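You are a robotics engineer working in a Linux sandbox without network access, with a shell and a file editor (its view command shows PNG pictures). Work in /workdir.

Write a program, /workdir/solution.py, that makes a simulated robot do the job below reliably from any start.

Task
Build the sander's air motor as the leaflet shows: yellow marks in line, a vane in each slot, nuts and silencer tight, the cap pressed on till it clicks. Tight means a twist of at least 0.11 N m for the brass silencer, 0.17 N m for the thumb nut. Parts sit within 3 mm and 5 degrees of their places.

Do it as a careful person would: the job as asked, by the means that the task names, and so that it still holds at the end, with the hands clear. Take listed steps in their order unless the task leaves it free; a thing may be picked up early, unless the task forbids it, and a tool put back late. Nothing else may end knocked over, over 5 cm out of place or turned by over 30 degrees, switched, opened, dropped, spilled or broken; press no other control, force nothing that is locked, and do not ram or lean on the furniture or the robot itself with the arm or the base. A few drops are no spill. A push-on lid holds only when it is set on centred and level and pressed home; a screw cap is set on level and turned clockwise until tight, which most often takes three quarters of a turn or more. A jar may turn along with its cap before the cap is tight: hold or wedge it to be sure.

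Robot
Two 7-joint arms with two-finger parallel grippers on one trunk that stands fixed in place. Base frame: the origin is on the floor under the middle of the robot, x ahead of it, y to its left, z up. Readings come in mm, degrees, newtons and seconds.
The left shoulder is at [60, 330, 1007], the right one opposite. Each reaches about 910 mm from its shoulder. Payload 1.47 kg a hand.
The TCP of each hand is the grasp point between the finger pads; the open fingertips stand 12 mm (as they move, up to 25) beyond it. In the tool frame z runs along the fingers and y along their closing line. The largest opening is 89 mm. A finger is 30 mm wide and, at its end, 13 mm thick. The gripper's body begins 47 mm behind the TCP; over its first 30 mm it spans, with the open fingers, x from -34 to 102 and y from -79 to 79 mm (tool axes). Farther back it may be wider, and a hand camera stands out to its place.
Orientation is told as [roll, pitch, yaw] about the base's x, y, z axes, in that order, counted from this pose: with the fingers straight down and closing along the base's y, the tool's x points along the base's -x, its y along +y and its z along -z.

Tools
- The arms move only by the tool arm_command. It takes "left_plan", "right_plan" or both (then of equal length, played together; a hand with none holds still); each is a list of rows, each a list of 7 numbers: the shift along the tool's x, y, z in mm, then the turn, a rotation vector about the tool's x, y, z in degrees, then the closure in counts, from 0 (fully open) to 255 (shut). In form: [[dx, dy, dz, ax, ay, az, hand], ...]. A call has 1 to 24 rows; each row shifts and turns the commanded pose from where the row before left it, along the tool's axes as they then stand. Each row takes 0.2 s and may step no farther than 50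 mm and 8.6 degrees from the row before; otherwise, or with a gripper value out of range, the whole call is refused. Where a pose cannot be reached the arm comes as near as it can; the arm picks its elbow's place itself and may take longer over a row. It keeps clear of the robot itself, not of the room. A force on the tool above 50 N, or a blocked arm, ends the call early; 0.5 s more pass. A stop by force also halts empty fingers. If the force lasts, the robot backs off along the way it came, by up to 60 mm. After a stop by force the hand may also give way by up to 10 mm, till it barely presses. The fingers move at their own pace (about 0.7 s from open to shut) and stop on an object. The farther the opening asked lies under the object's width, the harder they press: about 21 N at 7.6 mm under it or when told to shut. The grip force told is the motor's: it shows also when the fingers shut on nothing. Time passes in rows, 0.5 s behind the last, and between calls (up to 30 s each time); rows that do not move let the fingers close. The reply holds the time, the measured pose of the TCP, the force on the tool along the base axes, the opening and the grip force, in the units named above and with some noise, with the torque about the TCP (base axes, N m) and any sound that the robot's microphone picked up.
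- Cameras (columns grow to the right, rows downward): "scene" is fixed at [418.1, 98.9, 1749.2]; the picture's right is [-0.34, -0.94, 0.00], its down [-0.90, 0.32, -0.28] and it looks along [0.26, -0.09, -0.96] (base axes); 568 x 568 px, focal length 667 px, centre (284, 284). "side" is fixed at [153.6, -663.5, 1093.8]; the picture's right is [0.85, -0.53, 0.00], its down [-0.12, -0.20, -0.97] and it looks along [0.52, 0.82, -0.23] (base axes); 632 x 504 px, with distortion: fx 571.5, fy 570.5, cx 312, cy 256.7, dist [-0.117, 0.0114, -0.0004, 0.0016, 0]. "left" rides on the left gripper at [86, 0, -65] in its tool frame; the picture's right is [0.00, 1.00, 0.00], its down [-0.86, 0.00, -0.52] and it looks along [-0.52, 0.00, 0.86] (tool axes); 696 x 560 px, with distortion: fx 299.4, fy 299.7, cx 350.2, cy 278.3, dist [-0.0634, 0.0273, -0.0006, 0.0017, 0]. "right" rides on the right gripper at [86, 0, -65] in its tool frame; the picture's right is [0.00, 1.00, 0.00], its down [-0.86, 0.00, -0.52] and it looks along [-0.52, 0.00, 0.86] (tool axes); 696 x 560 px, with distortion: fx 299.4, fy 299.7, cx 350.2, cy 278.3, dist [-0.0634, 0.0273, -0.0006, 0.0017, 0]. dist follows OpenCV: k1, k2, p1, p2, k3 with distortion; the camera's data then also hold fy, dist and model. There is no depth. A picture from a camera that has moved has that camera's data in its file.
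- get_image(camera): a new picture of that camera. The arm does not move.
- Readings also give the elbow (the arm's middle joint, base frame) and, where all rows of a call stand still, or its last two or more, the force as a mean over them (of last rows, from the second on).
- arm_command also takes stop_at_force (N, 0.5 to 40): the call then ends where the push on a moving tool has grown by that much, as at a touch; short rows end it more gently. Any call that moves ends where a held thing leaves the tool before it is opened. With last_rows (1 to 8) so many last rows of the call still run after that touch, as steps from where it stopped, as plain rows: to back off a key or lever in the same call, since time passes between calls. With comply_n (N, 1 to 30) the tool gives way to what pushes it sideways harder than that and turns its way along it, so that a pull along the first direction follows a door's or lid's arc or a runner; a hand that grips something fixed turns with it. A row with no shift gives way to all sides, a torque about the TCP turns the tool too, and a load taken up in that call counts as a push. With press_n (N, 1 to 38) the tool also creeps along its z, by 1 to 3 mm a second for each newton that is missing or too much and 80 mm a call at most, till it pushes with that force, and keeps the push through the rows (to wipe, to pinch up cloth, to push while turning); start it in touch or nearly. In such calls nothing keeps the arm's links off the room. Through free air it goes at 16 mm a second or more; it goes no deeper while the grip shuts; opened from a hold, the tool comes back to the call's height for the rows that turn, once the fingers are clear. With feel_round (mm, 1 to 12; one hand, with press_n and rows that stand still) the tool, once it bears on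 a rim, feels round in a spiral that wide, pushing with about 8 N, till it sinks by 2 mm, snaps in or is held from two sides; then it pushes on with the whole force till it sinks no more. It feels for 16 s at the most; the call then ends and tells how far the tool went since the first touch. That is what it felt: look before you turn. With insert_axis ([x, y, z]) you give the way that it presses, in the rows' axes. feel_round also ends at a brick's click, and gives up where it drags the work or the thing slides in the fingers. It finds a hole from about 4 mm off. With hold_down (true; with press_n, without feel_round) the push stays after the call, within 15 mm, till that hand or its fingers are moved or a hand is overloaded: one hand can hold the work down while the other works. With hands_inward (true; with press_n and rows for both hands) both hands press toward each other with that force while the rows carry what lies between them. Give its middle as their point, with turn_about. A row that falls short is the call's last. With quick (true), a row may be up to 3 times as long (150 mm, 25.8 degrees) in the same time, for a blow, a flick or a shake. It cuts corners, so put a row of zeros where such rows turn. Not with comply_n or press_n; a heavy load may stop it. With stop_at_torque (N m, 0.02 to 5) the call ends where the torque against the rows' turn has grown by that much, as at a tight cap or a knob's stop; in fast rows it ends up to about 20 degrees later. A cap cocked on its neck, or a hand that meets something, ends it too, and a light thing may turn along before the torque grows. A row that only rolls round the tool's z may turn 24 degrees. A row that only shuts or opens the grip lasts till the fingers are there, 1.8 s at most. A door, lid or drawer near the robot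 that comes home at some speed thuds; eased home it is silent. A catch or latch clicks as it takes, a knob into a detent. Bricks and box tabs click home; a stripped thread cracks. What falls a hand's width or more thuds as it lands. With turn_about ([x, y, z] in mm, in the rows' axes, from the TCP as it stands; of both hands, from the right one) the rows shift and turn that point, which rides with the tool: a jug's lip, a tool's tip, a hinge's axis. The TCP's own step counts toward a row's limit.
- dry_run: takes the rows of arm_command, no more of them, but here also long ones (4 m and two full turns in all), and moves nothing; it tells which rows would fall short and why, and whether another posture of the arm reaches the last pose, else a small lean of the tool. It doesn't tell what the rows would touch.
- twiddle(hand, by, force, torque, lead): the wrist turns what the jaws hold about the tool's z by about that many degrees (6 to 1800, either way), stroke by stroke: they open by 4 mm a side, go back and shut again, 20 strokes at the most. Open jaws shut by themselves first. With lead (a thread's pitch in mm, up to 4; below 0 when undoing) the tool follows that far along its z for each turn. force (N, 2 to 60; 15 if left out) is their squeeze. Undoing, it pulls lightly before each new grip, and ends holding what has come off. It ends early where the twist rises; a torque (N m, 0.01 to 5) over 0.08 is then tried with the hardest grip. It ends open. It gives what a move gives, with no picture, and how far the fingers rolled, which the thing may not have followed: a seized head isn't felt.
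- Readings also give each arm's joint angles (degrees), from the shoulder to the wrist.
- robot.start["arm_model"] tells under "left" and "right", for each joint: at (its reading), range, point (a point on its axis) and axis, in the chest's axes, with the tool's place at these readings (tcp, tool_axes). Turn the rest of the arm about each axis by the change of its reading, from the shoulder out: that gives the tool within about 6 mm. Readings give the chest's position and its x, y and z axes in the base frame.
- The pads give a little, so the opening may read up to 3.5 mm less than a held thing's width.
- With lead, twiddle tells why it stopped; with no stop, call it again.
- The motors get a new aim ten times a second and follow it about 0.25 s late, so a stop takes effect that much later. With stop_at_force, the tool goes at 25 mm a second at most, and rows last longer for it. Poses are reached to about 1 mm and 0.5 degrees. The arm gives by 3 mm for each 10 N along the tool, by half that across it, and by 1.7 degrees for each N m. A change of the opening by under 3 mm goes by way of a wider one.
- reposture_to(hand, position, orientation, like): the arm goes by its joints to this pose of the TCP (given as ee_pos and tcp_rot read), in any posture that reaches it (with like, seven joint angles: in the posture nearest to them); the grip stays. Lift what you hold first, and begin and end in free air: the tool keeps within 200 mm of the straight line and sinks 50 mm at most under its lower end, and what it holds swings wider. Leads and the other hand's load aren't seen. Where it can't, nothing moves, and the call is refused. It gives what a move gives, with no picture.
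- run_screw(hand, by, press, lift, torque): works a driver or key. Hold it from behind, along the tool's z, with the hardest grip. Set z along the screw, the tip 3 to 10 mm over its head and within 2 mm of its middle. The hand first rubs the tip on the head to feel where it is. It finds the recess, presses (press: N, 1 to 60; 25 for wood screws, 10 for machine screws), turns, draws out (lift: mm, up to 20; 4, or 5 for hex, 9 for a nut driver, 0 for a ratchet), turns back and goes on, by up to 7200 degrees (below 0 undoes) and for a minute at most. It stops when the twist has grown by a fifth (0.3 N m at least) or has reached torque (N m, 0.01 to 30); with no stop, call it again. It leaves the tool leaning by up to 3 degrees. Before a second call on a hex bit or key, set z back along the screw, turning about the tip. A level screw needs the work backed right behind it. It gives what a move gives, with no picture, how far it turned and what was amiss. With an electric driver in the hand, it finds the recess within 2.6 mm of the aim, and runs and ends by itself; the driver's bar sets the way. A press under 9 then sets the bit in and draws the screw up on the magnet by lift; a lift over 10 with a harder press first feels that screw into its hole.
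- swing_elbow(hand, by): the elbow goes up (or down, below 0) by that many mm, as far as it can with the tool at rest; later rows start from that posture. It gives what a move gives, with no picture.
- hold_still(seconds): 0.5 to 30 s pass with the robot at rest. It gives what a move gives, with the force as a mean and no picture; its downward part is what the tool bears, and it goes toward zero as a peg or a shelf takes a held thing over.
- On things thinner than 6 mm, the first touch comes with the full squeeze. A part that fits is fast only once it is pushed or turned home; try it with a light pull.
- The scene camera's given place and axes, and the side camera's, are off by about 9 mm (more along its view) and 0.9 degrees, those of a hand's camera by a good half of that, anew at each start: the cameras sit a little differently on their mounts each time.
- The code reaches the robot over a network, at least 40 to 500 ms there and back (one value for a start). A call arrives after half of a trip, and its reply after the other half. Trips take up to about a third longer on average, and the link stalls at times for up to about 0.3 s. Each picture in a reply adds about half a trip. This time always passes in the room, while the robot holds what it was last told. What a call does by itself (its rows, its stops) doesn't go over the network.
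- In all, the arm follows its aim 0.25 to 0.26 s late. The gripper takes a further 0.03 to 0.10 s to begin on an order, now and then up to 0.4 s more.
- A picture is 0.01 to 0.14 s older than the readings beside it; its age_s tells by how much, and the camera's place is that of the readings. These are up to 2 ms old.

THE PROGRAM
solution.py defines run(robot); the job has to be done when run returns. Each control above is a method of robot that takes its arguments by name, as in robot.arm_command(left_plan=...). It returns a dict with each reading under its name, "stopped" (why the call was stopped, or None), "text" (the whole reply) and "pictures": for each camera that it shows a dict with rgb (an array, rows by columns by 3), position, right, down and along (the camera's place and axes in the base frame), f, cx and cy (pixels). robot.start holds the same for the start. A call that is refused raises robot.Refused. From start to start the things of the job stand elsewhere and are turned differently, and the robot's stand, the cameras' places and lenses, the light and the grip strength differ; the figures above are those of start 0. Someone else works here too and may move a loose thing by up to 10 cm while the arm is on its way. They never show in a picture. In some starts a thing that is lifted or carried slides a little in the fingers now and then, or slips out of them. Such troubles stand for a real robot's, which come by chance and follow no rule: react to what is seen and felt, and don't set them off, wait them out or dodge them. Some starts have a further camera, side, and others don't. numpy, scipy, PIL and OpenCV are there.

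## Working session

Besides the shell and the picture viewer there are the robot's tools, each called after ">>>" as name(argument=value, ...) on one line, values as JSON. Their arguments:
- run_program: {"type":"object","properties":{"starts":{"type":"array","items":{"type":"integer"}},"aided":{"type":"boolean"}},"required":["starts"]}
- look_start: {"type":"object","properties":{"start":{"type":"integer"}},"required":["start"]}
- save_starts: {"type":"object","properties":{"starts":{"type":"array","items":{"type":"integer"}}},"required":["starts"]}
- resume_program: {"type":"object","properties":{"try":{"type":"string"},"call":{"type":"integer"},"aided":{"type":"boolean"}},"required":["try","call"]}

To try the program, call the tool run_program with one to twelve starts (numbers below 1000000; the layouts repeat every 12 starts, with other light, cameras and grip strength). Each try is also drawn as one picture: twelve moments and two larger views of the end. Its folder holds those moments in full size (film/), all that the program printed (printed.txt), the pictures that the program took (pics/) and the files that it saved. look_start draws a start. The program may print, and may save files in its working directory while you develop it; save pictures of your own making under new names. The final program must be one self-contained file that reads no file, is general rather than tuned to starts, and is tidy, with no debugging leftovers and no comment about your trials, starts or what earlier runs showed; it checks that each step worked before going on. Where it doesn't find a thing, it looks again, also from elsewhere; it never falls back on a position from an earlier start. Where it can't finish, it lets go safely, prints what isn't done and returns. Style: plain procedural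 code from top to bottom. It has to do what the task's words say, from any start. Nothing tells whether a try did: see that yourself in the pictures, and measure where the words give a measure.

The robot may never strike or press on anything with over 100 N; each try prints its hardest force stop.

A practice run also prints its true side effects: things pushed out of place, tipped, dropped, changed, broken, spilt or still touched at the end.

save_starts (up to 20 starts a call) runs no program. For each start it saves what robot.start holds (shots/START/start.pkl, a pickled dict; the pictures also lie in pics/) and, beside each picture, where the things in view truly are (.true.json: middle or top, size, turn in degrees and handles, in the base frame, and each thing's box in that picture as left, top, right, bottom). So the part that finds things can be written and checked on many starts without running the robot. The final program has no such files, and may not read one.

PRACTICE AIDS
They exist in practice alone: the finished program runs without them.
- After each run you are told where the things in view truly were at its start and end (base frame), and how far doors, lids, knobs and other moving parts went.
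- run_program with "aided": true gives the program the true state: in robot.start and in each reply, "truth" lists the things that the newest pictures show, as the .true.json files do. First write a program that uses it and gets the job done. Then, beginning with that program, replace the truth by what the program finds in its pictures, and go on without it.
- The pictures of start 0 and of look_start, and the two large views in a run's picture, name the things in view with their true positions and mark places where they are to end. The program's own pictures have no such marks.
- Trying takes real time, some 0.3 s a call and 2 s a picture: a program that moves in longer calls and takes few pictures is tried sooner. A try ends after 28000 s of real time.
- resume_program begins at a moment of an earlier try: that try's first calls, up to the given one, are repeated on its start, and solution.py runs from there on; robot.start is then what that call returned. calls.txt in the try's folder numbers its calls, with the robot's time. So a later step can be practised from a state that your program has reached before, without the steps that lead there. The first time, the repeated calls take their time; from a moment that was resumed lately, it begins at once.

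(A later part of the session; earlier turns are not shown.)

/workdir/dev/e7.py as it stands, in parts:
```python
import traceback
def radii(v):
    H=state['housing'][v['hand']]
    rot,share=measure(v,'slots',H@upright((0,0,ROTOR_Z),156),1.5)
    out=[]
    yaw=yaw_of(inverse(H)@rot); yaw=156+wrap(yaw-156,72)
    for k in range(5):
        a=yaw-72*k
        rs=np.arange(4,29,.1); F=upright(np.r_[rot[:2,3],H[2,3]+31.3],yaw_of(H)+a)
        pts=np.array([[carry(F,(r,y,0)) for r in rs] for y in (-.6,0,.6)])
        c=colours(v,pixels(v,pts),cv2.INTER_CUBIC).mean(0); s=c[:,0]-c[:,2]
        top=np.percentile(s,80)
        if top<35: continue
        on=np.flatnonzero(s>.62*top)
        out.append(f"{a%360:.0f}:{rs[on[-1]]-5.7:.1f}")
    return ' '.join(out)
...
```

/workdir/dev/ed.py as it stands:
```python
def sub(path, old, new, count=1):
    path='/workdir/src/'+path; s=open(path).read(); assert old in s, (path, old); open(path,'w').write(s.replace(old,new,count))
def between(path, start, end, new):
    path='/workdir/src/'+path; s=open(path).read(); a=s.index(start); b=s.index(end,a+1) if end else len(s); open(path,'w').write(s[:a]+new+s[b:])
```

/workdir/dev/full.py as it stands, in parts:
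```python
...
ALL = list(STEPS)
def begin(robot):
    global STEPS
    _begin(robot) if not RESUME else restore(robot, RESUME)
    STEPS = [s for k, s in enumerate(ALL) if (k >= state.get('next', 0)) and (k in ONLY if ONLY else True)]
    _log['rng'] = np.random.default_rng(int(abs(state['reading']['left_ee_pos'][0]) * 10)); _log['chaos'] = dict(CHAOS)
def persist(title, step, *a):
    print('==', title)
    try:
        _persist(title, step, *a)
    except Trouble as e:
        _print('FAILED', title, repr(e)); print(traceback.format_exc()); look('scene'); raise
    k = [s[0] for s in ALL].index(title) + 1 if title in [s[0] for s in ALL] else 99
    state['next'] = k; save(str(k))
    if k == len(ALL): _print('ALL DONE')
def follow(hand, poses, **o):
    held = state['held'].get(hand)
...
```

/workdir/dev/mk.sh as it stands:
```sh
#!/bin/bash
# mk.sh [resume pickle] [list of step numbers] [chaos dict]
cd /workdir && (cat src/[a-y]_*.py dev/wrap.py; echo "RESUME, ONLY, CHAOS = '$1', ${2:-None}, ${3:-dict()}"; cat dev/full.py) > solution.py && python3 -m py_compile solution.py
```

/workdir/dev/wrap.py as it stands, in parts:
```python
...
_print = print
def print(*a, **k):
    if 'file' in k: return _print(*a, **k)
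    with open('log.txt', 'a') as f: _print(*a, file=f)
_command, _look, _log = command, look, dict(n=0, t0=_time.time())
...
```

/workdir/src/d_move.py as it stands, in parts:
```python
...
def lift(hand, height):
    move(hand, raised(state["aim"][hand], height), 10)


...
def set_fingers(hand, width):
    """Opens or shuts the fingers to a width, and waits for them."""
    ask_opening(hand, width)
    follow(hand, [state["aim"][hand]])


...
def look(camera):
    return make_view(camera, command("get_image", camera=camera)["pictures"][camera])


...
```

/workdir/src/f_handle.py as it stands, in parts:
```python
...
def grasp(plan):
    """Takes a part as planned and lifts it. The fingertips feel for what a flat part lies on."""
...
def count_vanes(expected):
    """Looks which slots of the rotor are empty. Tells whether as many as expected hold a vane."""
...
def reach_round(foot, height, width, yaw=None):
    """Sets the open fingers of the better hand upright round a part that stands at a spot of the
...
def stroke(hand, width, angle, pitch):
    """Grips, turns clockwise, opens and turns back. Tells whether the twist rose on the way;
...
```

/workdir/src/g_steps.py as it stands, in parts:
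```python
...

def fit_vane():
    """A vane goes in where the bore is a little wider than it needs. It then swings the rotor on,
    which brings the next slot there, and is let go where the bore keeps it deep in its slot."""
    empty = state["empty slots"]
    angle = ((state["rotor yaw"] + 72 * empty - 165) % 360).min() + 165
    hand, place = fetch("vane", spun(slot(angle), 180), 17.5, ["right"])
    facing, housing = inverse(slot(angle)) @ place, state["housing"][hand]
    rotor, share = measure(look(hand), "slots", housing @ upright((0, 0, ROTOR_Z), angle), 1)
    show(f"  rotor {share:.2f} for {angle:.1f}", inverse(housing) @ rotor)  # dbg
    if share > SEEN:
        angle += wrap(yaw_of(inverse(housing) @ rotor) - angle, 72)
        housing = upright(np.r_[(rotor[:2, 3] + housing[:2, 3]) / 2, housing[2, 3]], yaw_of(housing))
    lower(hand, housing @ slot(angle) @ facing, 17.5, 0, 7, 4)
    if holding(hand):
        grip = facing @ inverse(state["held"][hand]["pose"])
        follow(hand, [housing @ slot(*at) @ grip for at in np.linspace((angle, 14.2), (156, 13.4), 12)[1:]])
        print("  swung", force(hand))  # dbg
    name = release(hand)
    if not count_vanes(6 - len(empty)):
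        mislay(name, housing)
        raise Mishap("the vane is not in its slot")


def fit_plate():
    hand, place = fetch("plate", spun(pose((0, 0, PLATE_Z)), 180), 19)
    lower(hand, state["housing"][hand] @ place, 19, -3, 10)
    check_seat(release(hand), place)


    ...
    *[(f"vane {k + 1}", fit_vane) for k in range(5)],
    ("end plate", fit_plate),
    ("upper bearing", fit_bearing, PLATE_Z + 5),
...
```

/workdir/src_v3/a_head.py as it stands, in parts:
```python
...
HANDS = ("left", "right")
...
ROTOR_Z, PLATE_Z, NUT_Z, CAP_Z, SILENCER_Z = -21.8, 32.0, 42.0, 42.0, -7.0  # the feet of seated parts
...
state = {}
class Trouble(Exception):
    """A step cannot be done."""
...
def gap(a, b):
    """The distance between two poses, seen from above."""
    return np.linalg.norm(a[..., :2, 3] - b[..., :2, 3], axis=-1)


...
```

```bash
cd /workdir; grep -n -B3 -A3 "above 50\|over 50\|50 N" runs/026_start6/trace.txt | cut -c1-270 | head -12; for s in 3 6 7 9; do echo start $s;  grep -n -E "trying again|fell short|touched on|not held|examined|set down|Stopped|swing elbow|unwind|  ->" runs/026_start$s/log.txt | cut -c1-170; done; grep -E "swing elbow|^  ->|unwind|fell short" runs/026_start0/log.txt | head -12 | cut -c1-150;  grep -c "fell short" runs/026_start[04]/log.txt; grep -h " seen " runs/026_*/log.txt | awk '{for(i=1;i<=NF;i++) if($i=="seen") print $(i+3), $(i+1), $1}' | sort -n | tail -6 | tr '\n' ';'
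```

```text
127-184 333.8 arm_com r 21  [661.8, 46.3, 858.2] [-0.3, 0.0, -76.2] F [0.4, -0.5, -0.1] T [-0.02, -0.01, 0.01] w 24.2 0.0 J [26, 63, 16, 38, -15, 80, -67] 
128-185 335.9 arm_com r 8 {'stop_at_force': 5} [663.6, 47.1, 849.0] [0.0, 0.1, -76.3] F [0.9, -0.4, 0.7] T [0.01, 0.01, 0.01] w 24.2 0.1 J [26, 64, 16, 40, -15, 78, -67] stopped in row 7 (right hand): the force on the tool changed by as muc
129-186 337.2 arm_com r 3  [670.5, 50.2, 849.0] [0.2, -0.2, -76.1] F [0.6, -2.2, 4.4] T [0.0, -0.05, -0.03] w 8.6 0.1 J [29, 71, 15, 25, -15, 84, -69] 
130:187 339.4 arm_com r 6  [667.8, 54.7, 848.9] [-0.2, -0.1, 141.6] F [1.5, -0.8, 1.8] T [0.02, -0.05, 0.0] w 8.6 0.0 J [32, 70, -1, 26, 1, 84, 70] stopped in row 6 (right hand): the force on the tool passed its limit  stops so far:1, the hardest at 50 N
131:188 340.5 arm_com r 1  [666.9, 55.5, 849.2] [-0.2, -0.1, 142.3] F [-1.0, 0.0, 0.7] T [-0.05, 0.03, -0.03] w 24.1 0.0 J [33, 70, -1, 26, 1, 84, 70]  stops so far:1, the hardest at 50 N
132:189 341.6 arm_com r 2  [660.5, 51.0, 868.1] [-0.2, -0.1, 142.3] F [-0.5, 0.7, -0.2] T [0.0, 0.0, 0.0] w 24.1 0.1 J [33, 62, -1, 38, 1, 80, 70]  stops so far:1, the hardest at 50 N
133:190 343.1 arm_com r 4  [658.6, 71.8, 870.1] [-0.2, 6.2, 156.3] F [0.8, 0.5, 2.2] T [-0.01, -0.01, 0.02] w 12.6 0.1 J [36, 60, -1, 43, -4, 74, 60]  stops so far:1, the hardest at 50 N
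134:192 348.2 arm_com r 20  [661.0, 48.5, 859.3] [0.0, 0.1, -75.4] F [0.3, -1.3, -0.2] T [0.01, 0.03, -0.01] w 24.7 0.0 J [26, 63, 17, 40, -16, 79, -68]  stops so far:1, the hardest at 50 N
135:193 350.4 arm_com r 8 {'stop_at_force': 5} [662.9, 49.5, 849.1] [0.1, 0.1, -75.4] F [0.0, 0.0, 1.6] T [0.02, -0.03, -0.02] w 24.7 0.0 J [26, 64, 17, 39, -16, 78, -68] stopped in row 8 (right hand): the force on the tool changed by as muc stops so far:1, the hardest 
136:194 351.8 arm_com r 3  [670.8, 51.4, 848.9] [0.4, 0.1, -76.1] F [0.6, -1.0, 5.4] T [0.03, -0.09, -0.01] w 9.0 0.1 J [28, 70, 15, 27, -14, 83, -69]  stops so far:1, the hardest at 50 N
137:195 353.9 arm_com r 6  [668.6, 53.9, 848.7] [-0.4, 0.0, 140.0] F [-1.2, 0.4, 5.8] T [0.05, -0.09, 0.02] w 9.0 0.1 J [32, 70, -1, 26, 1, 83, 72]  stops so far:1, the hardest at 50 N
138:196 355.8 arm_com r 1  [668.6, 53.8, 848.9] [-0.3, 0.1, 139.7] F [-0.2, 0.4, 1.2] T [0.01, -0.01, 0.01] w 24.8 0.0 J [32, 70, -1, 27, 1, 83, 72]  stops so far:1, the hardest at 50 N
start 3
start 6
1:  swing elbow [98.1, -38.0, -57.5, 109.4, -31.3, 92.9, -134.7]
2:  -> [53.4, -17.2, -30.8, 111.3, -8.8, 83.7, -155.3] [0.  0.1 0.3]
start 7
1:  swing elbow [83.0, -21.4, -50.2, 119.5, -16.8, 75.2, -140.7]
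2:  -> [74.1, -18.2, -43.3, 119.7, -12.9, 74.1, -144.2] [0.  0.2 0.1]
start 9
84:vane: the vane slipped in the fingers; trying again
104:  examined vane 4 tilt 90 middle [ 542.99 -182.64  761.81] [ 527.98 -186.89  761.82] [61.1 80.8 80.7]
107:  set down [-0.23 -0.36  0.52] [0.  0.  0.5] [30.8, 29.6, 4.0, 112.9, -3.2, 37.8, 2.4]
128:  examined vane 4 tilt 90 middle [500.09 -25.43 741.8 ] [491.24 -12.58 741.8 ] [87.  27.  27.1]
131:  set down [-0.7   0.29  0.51] [-0.3 -0.3  1. ] [57.4, 26.5, -30.8, 125.6, 84.8, 38.9, 57.4]
140:  swing elbow [48.0, -43.0, -54.8, 130.0, -34.5, 80.2, -51.3]
141:  -> [4.2, -23.0, -23.2, 132.1, -9.5, 69.5, -73.9] [-0.58  0.04 -0.3 ]
154:  examined vane 4 tilt 0 middle [499.39 -10.35 755.72] [499.39 -10.35 740.12] [  0.    0.  167.7]
runs/026_start0/log.txt:0
runs/026_start4/log.txt:0
3.0 0.69 cylinder;3.4 0.82 rotor;3.7 1.00 vane;4.5 0.00 vane;6.5 0.77 cylinder;7.2 0.38 vane;
```

```bash
cd /workdir && export OMP_NUM_THREADS=1 && python3 - <<'E'
import sys; sys.path.insert(0,'dev')
from ed import *
sub('g_steps.py','''def fit_plate():''','''def settle_vanes():
    """Turns the rotor by its shaft, so that the narrow side of the bore pushes the first vanes home again."""
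    hand = reach_round((0, 0, ROTOR_Z), 59, 12)
    stroke(hand, 12, 144, 0)
    set_fingers(hand, 20)
    lift(hand, 30)
    if not count_vanes(5):
        raise Trouble("not every slot holds a vane")


def fit_plate():''')
sub('g_steps.py','''    ("end plate", fit_plate),''','''    ("settling the vanes", settle_vanes),
    ("end plate", fit_plate),''')
s=open('dev/full.py').read()
s=s.replace("_log['chaos'] = dict(CHAOS)","""_log['chaos'] = dict(CHAOS)
    if 'by' in CHAOS:
        x = robot.start['truth'] if 'truth' in robot.start else []
        x = [t for t in x if t['name'] == 'ball bearing'][0]['centre'][:2]
        n = int(np.argmin([np.hypot(x[0] - a, x[1] - b) for a, b in [(556,184),(539,158),(536,222),(612,144),(613,201),(529,196),(529,166),(708,193),(565,102),(573,177),(609,208),(585,155)]]))
        _log['chaos'] = {k: 1 for k in CHAOS['by'].get(n, '').split()}; _log['rng'] = np.random.default_rng(n + 100 * CHAOS.get('seed', 0))""")
s=s.replace("    if k == len(ALL): _print('ALL DONE')","""    if k == len(ALL): _print('ALL DONE')
    if title in ('settling the vanes', 'vane 5'): print('  RADII', radii(look(min(HANDS, key=lambda h: gap(state['aim'][h], state['things']['housing'])))))""")
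e=open('dev/e7.py').read(); s+=e[e.index('def radii'):e.index('def fit_vane')]
open('dev/full.py','w').write(s)
E
cat > dev/sum.sh <<'E'
#!/bin/bash
for d in "$@"; do echo "--- $d $(tail -1 $d/printed.txt | cut -c1-100)"; grep -E "CHAOS|trying again|fell short|touched on|not held|examined|Stopped|unwind|RADII|grasp.*cost [0-9]{2,} .*tilt [1-9]|not clear" $d/log.txt | sed -E 's/; trying again//; s/\] \[.*//; s/ +/ /g' | cut -c1-130; done
E
chmod +x dev/sum.sh; dev/mk.sh "" None "dict(by={0:'bearing nut',3:'rotor cap',4:'cylinder silencer',6:'plate nut',7:'vane silencer',8:'rotor nut',9:'cap bearing',10:'cylinder plate',1:'vane cap silencer'})"
```

```text
(no output)
```

>>> run_program(starts=[0,1,3,4,6,7,8,9,10], aided=true)

```text
start 0: the program ran to its end; ended at 2577 s after 1082 calls; force stops 0; side effects: none; picture: runs/027_start0/film.png
truly, at the start (base frame, mm): ball bearing middle [556.0, 184.0, 745.0], turned -111.0 degrees; ball bearing middle [570.0, 269.0, 745.0], turned -127.0 degrees; slotted rotor middle [847.0, 190.0, 784.0], turned -95.0 degrees; motor cylinder middle [684.0, 273.0, 756.0], turned -123.0 degrees; rotor vane middle [545.0, -54.0, 764.0], turned 12.0 degrees; rotor vane middle [553.0, -91.0, 764.0], turned 12.0 degrees; rotor vane middle [561.0, -128.0, 764.0], turned 12.0 degrees; rotor vane middle [569.0, -165.0, 764.0], turned 12.0 degrees; rotor vane middle [577.0, -203.0, 764.0], turned 12.0 degrees; end plate middle [675.0, -140.0, 748.0], turned -101.0 degrees; thumb nut middle [824.0, -53.0, 749.0], turned -101.0 degrees; thumb nut middle [780.0, -192.0, 749.0], turned -123.0 degrees; dust cap middle [724.0, -268.0, 747.0], turned -59.0 degrees; brass silencer middle [842.0, 131.0, 786.0],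 turned -95.0 degrees; vane block middle [561.0, -128.0, 750.0], turned -78.0 degrees
truly, at the end (base frame, mm): ball bearing middle [680.0, 60.0, 820.0], turned -112.0 degrees; ball bearing middle [680.0, 60.0, 773.0], turned -159.0 degrees; slotted rotor middle [680.0, 60.0, 790.0], turned 95.0 degrees; motor cylinder middle [680.0, 60.0, 794.0], turned -90.0 degrees; rotor vane middle [666.0, 63.0, 794.0], turned -11.0 degrees; rotor vane middle [672.0, 47.0, 794.0], turned 60.0 degrees; rotor vane middle [690.0, 48.0, 794.0], turned 132.0 degrees; rotor vane middle [693.0, 66.0, 794.0], turned -154.0 degrees; rotor vane middle [678.0, 74.0, 794.0], turned -83.0 degrees; end plate middle [680.0, 60.0, 818.0], turned -90.0 degrees; thumb nut middle [824.0, -53.0, 749.0], turned -101.0 degrees; thumb nut middle [604.0, -295.0, 749.0], turned -116.0 degrees; dust cap middle [724.0, -268.0, 747.0], turned -59.0 degrees; brass silencer middle [842.0, 131.0, 786.0], turned -94.0 degrees
FAILED nut 1 Mishap('the nut could not be set upright')

start 1: the program ran to its end; ended at 1172 s after 431 calls; force stops 0; side effects: none; picture: runs/027_start1/film.png
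truly, at the start (base frame, mm): ball bearing middle [539.0, 158.0, 745.0], turned -111.0 degrees; ball bearing middle [537.0, 259.0, 745.0], turned -116.0 degrees; slotted rotor middle [798.0, 223.0, 784.0], turned -60.0 degrees; motor cylinder middle [677.0, 251.0, 756.0], turned -123.0 degrees; rotor vane middle [524.0, -108.0, 764.0], turned 2.0 degrees; rotor vane middle [526.0, -146.0, 764.0], turned 2.0 degrees; rotor vane middle [527.0, -184.0, 764.0], turned 2.0 degrees; rotor vane middle [529.0, -222.0, 764.0], turned 2.0 degrees; rotor vane middle [531.0, -260.0, 764.0], turned 2.0 degrees; end plate middle [643.0, -183.0, 748.0], turned -57.0 degrees; thumb nut middle [724.0, -88.0, 749.0], turned -92.0 degrees; thumb nut middle [805.0, -168.0, 749.0], turned -62.0 degrees; dust cap middle [701.0, -293.0, 747.0], turned -73.0 degrees; brass silencer middle [828.0, 171.0, 786.0], turned -60.0 degrees; vane block middle [527.0, -184.0, 750.0], turned -88.0 degrees
truly, at the end (base frame, mm): ball bearing middle [680.0, 59.0, 820.0], turned -113.0 degrees; ball bearing middle [680.0, 59.0, 773.0], turned -136.0 degrees; slotted rotor middle [680.0, 59.0, 790.0], turned 173.0 degrees; motor cylinder middle [680.0, 60.0, 794.0], turned -90.0 degrees; rotor vane middle [677.0, 74.0, 794.0], turned -76.0 degrees; rotor vane middle [666.0, 61.0, 794.0], turned -5.0 degrees; rotor vane middle [674.0, 45.0, 794.0], turned 65.0 degrees; rotor vane middle [692.0, 49.0, 794.0], turned 137.0 degrees; rotor vane middle [694.0, 67.0, 794.0], turned -150.0 degrees; end plate middle [680.0, 60.0, 818.0], turned -90.0 degrees; thumb nut middle [680.0, 105.0, 829.0], turned -9.0 degrees; thumb nut middle [680.0, 15.0, 829.0], turned -73.0 degrees; dust cap middle [897.0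, -19.0, 747.0], turned -96.0 degrees; brass silencer middle [828.0, 171.0, 786.0], turned -60.0 degrees; vane block middle [527.0, -183.0, 750.0], turned -88.0 degrees
FAILED cap Mishap('the cap could not be gripped')

start 3: the program ran to its end; ended at 320 s after 133 calls; force stops 0; side effects: none; picture: runs/027_start3/film.png
truly, at the start (base frame, mm): ball bearing middle [612.0, 144.0, 745.0], turned -84.0 degrees; ball bearing middle [578.0, 236.0, 745.0], turned -97.0 degrees; slotted rotor middle [776.0, 294.0, 784.0], turned -58.0 degrees; motor cylinder middle [676.0, 310.0, 756.0], turned -83.0 degrees; rotor vane middle [553.0, -65.0, 764.0], turned 10.0 degrees; rotor vane middle [560.0, -102.0, 764.0], turned 10.0 degrees; rotor vane middle [566.0, -140.0, 764.0], turned 10.0 degrees; rotor vane middle [572.0, -177.0, 764.0], turned 10.0 degrees; rotor vane middle [578.0, -215.0, 764.0], turned 10.0 degrees; end plate middle [708.0, -167.0, 748.0], turned -75.0 degrees; thumb nut middle [786.0, -31.0, 749.0], turned -109.0 degrees; thumb nut middle [788.0, -205.0, 749.0], turned -82.0 degrees; dust cap middle [610.0, -297.0, 747.0], turned -94.0 degrees; brass silencer middle [807.0, 243.0, 786.0], turned -58.0 degrees; vane block middle [566.0, -140.0, 750.0], turned -80.0 degrees
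truly, at the end (base frame, mm): ball bearing middle [612.0, 144.0, 745.0], turned -84.0 degrees; ball bearing middle [680.0, 60.0, 773.0], turned -111.0 degrees; slotted rotor middle [640.0, 283.0, 760.0], turned 25.0 degrees; motor cylinder middle [679.0, 317.0, 756.0], turned -78.0 degrees; rotor vane middle [553.0, -65.0, 764.0], turned 10.0 degrees; rotor vane middle [560.0, -102.0, 764.0], turned 10.0 degrees; rotor vane middle [566.0, -140.0, 764.0], turned 10.0 degrees; rotor vane middle [572.0, -177.0, 764.0], turned 10.0 degrees; rotor vane middle [578.0, -215.0, 764.0], turned 10.0 degrees; end plate middle [708.0, -167.0, 748.0], turned -75.0 degrees; thumb nut middle [786.0, -31.0, 749.0], turned -109.0 degrees; thumb nut middle [788.0, -205.0, 749.0], turned -82.0 degrees; dust cap middle [610.0, -297.0, 747.0], turned -94.0 degrees; brass silencer middle [807.0, 243.0, 786.0], turned -58.0 degrees; vane block middle [566.0, -140.0, 750.0], turned -80.0 degrees
FAILED rotor Mishap('the rotor could not be gripped')

start 4: the program ran to its end; ended at 247 s after 119 calls; force stops 0; side effects: none; picture: runs/027_start4/film.png
truly, at the start (base frame, mm): ball bearing middle [613.0, 201.0, 745.0], turned -82.0 degrees; ball bearing middle [693.0, 171.0, 745.0], turned -106.0 degrees; slotted rotor middle [859.0, 167.0, 784.0], turned -105.0 degrees; motor cylinder middle [677.0, 313.0, 756.0], turned -92.0 degrees; rotor vane middle [521.0, -145.0, 764.0], turned 3.0 degrees; rotor vane middle [523.0, -183.0, 764.0], turned 3.0 degrees; rotor vane middle [525.0, -221.0, 764.0], turned 3.0 degrees; rotor vane middle [527.0, -259.0, 764.0], turned 3.0 degrees; rotor vane middle [529.0, -297.0, 764.0], turned 3.0 degrees; end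 plate middle [609.0, -205.0, 748.0], turned -98.0 degrees; thumb nut middle [716.0, -176.0, 749.0], turned -61.0 degrees; thumb nut middle [769.0, -138.0, 749.0], turned -88.0 degrees; dust cap middle [710.0, -299.0, 747.0], turned -107.0 degrees; brass silencer middle [843.0, 109.0, 786.0], turned -105.0 degrees; vane block middle [525.0, -221.0, 750.0], turned -87.0 degrees
truly, at the end (base frame, mm): ball bearing middle [680.0, 60.0, 773.0], turned -93.0 degrees; ball bearing middle [693.0, 171.0, 745.0], turned -106.0 degrees; slotted rotor middle [680.0, 60.0, 790.0], turned -161.0 degrees; motor cylinder middle [721.0, 404.0, 769.0], turned -81.0 degrees; rotor vane middle [521.0, -145.0, 764.0], turned 3.0 degrees; rotor vane middle [523.0, -183.0, 764.0], turned 3.0 degrees; rotor vane middle [525.0, -221.0, 764.0], turned 3.0 degrees; rotor vane middle [527.0, -259.0, 764.0], turned 3.0 degrees; rotor vane middle [529.0, -297.0, 764.0], turned 3.0 degrees; end plate middle [609.0, -205.0, 748.0], turned -98.0 degrees; thumb nut middle [716.0, -176.0, 749.0], turned -61.0 degrees; thumb nut middle [769.0, -138.0, 749.0], turned -88.0 degrees; dust cap middle [710.0, -299.0, 747.0], turned -107.0 degrees; brass silencer middle [842.0, 109.0, 786.0], turned -105.0 degrees; vane block middle [525.0, -221.0, 750.0], turned -87.0 degrees
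FAILED cylinder Trouble('the cylinder is nowhere to be seen')

start 6: the program ran to its end; ended at 1723 s after 793 calls; force stops 0; side effects: none; picture: runs/027_start6/film.png
truly, at the start (base frame, mm): ball bearing middle [529.0, 166.0, 745.0], turned -87.0 degrees; ball bearing middle [535.0, 289.0, 745.0], turned -53.0 degrees; slotted rotor middle [797.0, 161.0, 784.0], turned -73.0 degrees; motor cylinder middle [696.0, 217.0, 756.0], turned -106.0 degrees; rotor vane middle [574.0, -12.0, 764.0], turned -14.0 degrees; rotor vane middle [565.0, -49.0, 764.0], turned -14.0 degrees; rotor vane middle [556.0, -86.0, 764.0], turned -14.0 degrees; rotor vane middle [547.0, -123.0, 764.0], turned -14.0 degrees; rotor vane middle [537.0, -160.0, 764.0], turned -14.0 degrees; end plate middle [665.0, -147.0, 748.0], turned -94.0 degrees; thumb nut middle [791.0, -136.0, 749.0], turned -63.0 degrees; thumb nut middle [885.0, -112.0, 749.0], turned -92.0 degrees; dust cap middle [719.0, -280.0, 747.0], turned -73.0 degrees; brass silencer middle [814.0, 104.0, 786.0], turned -73.0 degrees; vane block middle [556.0, -86.0, 750.0], turned -104.0 degrees
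truly, at the end (base frame, mm): 
FAILED end plate Mishap('the plate could not be set upright')

start 7: the program ran to its end; ended at 493 s after 230 calls; force stops 0; side effects: none; picture: runs/027_start7/film.png
truly, at the start (base frame, mm): ball bearing middle [708.0, 193.0, 745.0], turned -81.0 degrees; ball bearing middle [599.0, 299.0, 745.0], turned -96.0 degrees; slotted rotor middle [847.0, 149.0, 784.0], turned -97.0 degrees; motor cylinder middle [758.0, 304.0, 756.0], turned -118.0 degrees; rotor vane middle [602.0, -84.0, 764.0], turned 1.0 degrees; rotor vane middle [603.0, -122.0, 764.0], turned 1.0 degrees; rotor vane middle [604.0, -160.0, 764.0], turned 1.0 degrees; rotor vane middle [605.0, -198.0, 764.0], turned 1.0 degrees; rotor vane middle [605.0, -236.0, 764.0], turned 1.0 degrees; end plate middle [713.0, -130.0, 748.0], turned -74.0 degrees; thumb nut middle [846.0, -133.0, 749.0], turned -80.0 degrees; thumb nut middle [895.0, -128.0, 749.0], turned -85.0 degrees; dust cap middle [718.0, -245.0, 747.0], turned -97.0 degrees; brass silencer middle [840.0, 89.0, 786.0], turned -97.0 degrees; vane block middle [604.0, -160.0, 750.0], turned -89.0 degrees
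truly, at the end (base frame, mm): ball bearing middle [708.0, 193.0, 745.0], turned -81.0 degrees; ball bearing middle [680.0, 60.0, 773.0], turned -113.0 degrees; slotted rotor middle [680.0, 60.0, 790.0], turned -57.0 degrees; motor cylinder middle [680.0, 60.0, 794.0], turned -90.0 degrees; rotor vane middle [689.0, 47.0, 794.0], turned 127.0 degrees; rotor vane middle [696.0, 65.0, 794.0], turned -161.0 degrees; rotor vane middle [681.0, 75.0, 794.0], turned -90.0 degrees; rotor vane middle [654.0, -145.0, 742.0], turned -29.0 degrees; rotor vane middle [667.0, 65.0, 794.0], turned -24.0 degrees; end plate middle [713.0, -130.0, 748.0], turned -74.0 degrees; thumb nut middle [846.0, -133.0, 749.0], turned -80.0 degrees; thumb nut middle [895.0, -128.0, 749.0], turned -85.0 degrees; dust cap middle [718.0, -245.0, 747.0], turned -97.0 degrees; brass silencer middle [840.0, 89.0, 786.0], turned -97.0 degrees; vane block middle [604.0, -159.0, 750.0], turned -89.0 degrees
FAILED vane 5 Mishap('the vane could not be gripped')

start 8: the program ran to its end; ended at 183 s after 74 calls; force stops 0; side effects: none; picture: runs/027_start8/film.png
truly, at the start (base frame, mm): ball bearing middle [565.0, 102.0, 745.0], turned -98.0 degrees; ball bearing middle [556.0, 227.0, 745.0], turned -70.0 degrees; slotted rotor middle [853.0, 235.0, 784.0], turned -89.0 degrees; motor cylinder middle [706.0, 202.0, 756.0], turned -67.0 degrees; rotor vane middle [594.0, -127.0, 764.0], turned 1.0 degrees; rotor vane middle [595.0, -165.0, 764.0], turned 1.0 degrees; rotor vane middle [596.0, -203.0, 764.0], turned 1.0 degrees; rotor vane middle [597.0, -241.0, 764.0], turned 1.0 degrees; rotor vane middle [597.0, -279.0, 764.0], turned 1.0 degrees; end plate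 middle [822.0, -40.0, 748.0], turned -120.0 degrees; thumb nut middle [707.0, -89.0, 749.0], turned -75.0 degrees; thumb nut middle [702.0, -216.0, 749.0], turned -71.0 degrees; dust cap middle [688.0, -323.0, 747.0], turned -103.0 degrees; brass silencer middle [854.0, 175.0, 786.0], turned -89.0 degrees; vane block middle [596.0, -203.0, 750.0], turned -89.0 degrees
truly, at the end (base frame, mm): ball bearing middle [680.0, 60.0, 778.0], turned -97.0 degrees; ball bearing middle [556.0, 227.0, 745.0], turned -70.0 degrees; slotted rotor middle [853.0, 235.0, 784.0], turned -89.0 degrees; motor cylinder middle [706.0, 202.0, 756.0], turned -67.0 degrees; rotor vane middle [594.0, -127.0, 764.0], turned 1.0 degrees; rotor vane middle [595.0, -165.0, 764.0], turned 1.0 degrees; rotor vane middle [596.0, -203.0, 764.0], turned 1.0 degrees; rotor vane middle [597.0, -241.0, 764.0], turned 1.0 degrees; rotor vane middle [597.0, -279.0, 764.0], turned 1.0 degrees; end plate middle [822.0, -40.0, 748.0], turned -120.0 degrees; thumb nut middle [707.0, -89.0, 749.0], turned -75.0 degrees; thumb nut middle [702.0, -216.0, 749.0], turned -71.0 degrees; dust cap middle [688.0, -323.0, 747.0], turned -103.0 degrees; brass silencer middle [854.0, 175.0, 786.0], turned -89.0 degrees; vane block middle [596.0, -203.0, 750.0], turned -89.0 degrees
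FAILED lower bearing Trouble('the bearing does not go home')

start 9: the program ran to its end; ended at 187 s after 83 calls; force stops 0; side effects: none; picture: runs/027_start9/film.png
truly, at the start (base frame, mm): ball bearing middle [573.0, 177.0, 745.0], turned -91.0 degrees; ball bearing middle [619.0, 304.0, 745.0], turned -119.0 degrees; slotted rotor middle [871.0, 172.0, 784.0], turned -114.0 degrees; motor cylinder middle [739.0, 236.0, 756.0], turned -83.0 degrees; rotor vane middle [563.0, -117.0, 764.0], turned -4.0 degrees; rotor vane middle [560.0, -155.0, 764.0], turned -4.0 degrees; rotor vane middle [557.0, -193.0, 764.0], turned -4.0 degrees; rotor vane middle [554.0, -231.0, 764.0], turned -4.0 degrees; rotor vane middle [551.0, -269.0, 764.0], turned -4.0 degrees; end plate middle [722.0, -195.0, 748.0], turned -93.0 degrees; thumb nut middle [766.0, -5.0, 749.0], turned -94.0 degrees; thumb nut middle [770.0, -100.0, 749.0], turned -65.0 degrees; dust cap middle [745.0, -318.0, 747.0], turned -59.0 degrees; brass silencer middle [846.0, 117.0, 786.0], turned -114.0 degrees; vane block middle [557.0, -193.0, 750.0], turned -94.0 degrees
truly, at the end (base frame, mm): ball bearing middle [573.0, 177.0, 745.0], turned -91.0 degrees; ball bearing middle [680.0, 60.0, 778.0], turned -140.0 degrees; slotted rotor middle [871.0, 172.0, 784.0], turned -114.0 degrees; motor cylinder middle [739.0, 236.0, 756.0], turned -83.0 degrees; rotor vane middle [563.0, -117.0, 764.0], turned -4.0 degrees; rotor vane middle [560.0, -155.0, 764.0], turned -4.0 degrees; rotor vane middle [557.0, -193.0, 764.0], turned -4.0 degrees; rotor vane middle [554.0, -231.0, 764.0], turned -4.0 degrees; rotor vane middle [551.0, -269.0, 764.0], turned -4.0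 degrees; end plate middle [722.0, -195.0, 748.0], turned -93.0 degrees; thumb nut middle [766.0, -5.0, 749.0], turned -94.0 degrees; thumb nut middle [770.0, -100.0, 749.0], turned -65.0 degrees; dust cap middle [745.0, -318.0, 747.0], turned -59.0 degrees; brass silencer middle [846.0, 117.0, 786.0], turned -114.0 degrees; vane block middle [557.0, -193.0, 750.0], turned -94.0 degrees
FAILED lower bearing Trouble('the bearing does not go home')

start 10: the program ran to its end; ended at 878 s after 376 calls; force stops 0; side effects: none; picture: runs/027_start10/film.png
truly, at the start (base frame, mm): ball bearing middle [609.0, 208.0, 745.0], turned -99.0 degrees; ball bearing middle [578.0, 327.0, 745.0], turned -100.0 degrees; slotted rotor middle [779.0, 264.0, 784.0], turned -95.0 degrees; motor cylinder middle [651.0, 315.0, 756.0], turned -83.0 degrees; rotor vane middle [576.0, -114.0, 764.0], turned -14.0 degrees; rotor vane middle [566.0, -151.0, 764.0], turned -14.0 degrees; rotor vane middle [557.0, -188.0, 764.0], turned -14.0 degrees; rotor vane middle [547.0, -225.0, 764.0], turned -14.0 degrees; rotor vane middle [538.0, -262.0, 764.0], turned -14.0 degrees; end plate middle [679.0, -150.0, 748.0], turned -99.0 degrees; thumb nut middle [816.0, -76.0, 749.0], turned -121.0 degrees; thumb nut middle [761.0, -184.0, 749.0], turned -88.0 degrees; dust cap middle [725.0, -329.0, 747.0], turned -83.0 degrees; brass silencer middle [773.0, 204.0, 786.0], turned -95.0 degrees; vane block middle [557.0, -188.0, 750.0], turned -104.0 degrees
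truly, at the end (base frame, mm): ball bearing middle [680.0, 60.0, 773.0], turned -113.0 degrees; ball bearing middle [680.0, 60.0, 820.0], turned -133.0 degrees; slotted rotor middle [681.0, 60.0, 790.0], turned 172.0 degrees; motor cylinder middle [680.0, 60.0, 794.0], turned -90.0 degrees; rotor vane middle [666.0, 62.0, 794.0], turned -6.0 degrees; rotor vane middle [674.0, 46.0, 794.0], turned 64.0 degrees; rotor vane middle [692.0, 49.0, 794.0], turned 136.0 degrees; rotor vane middle [678.0, 76.0, 794.0], turned -78.0 degrees; rotor vane middle [694.0, 68.0, 794.0], turned -151.0 degrees; end plate middle [680.0, 60.0, 818.0], turned -90.0 degrees; thumb nut middle [680.0, 105.0, 829.0], turned 177.0 degrees; thumb nut middle [680.0, 15.0, 829.0], turned -100.0 degrees; dust cap middle [680.0, 59.0, 829.0], turned -53.0 degrees; brass silencer middle [680.0, -34.0, 792.0], turned 51.0 degrees; vane block middle [556.0, -188.0, 750.0], turned -104.0 degrees
ALL DONE
```

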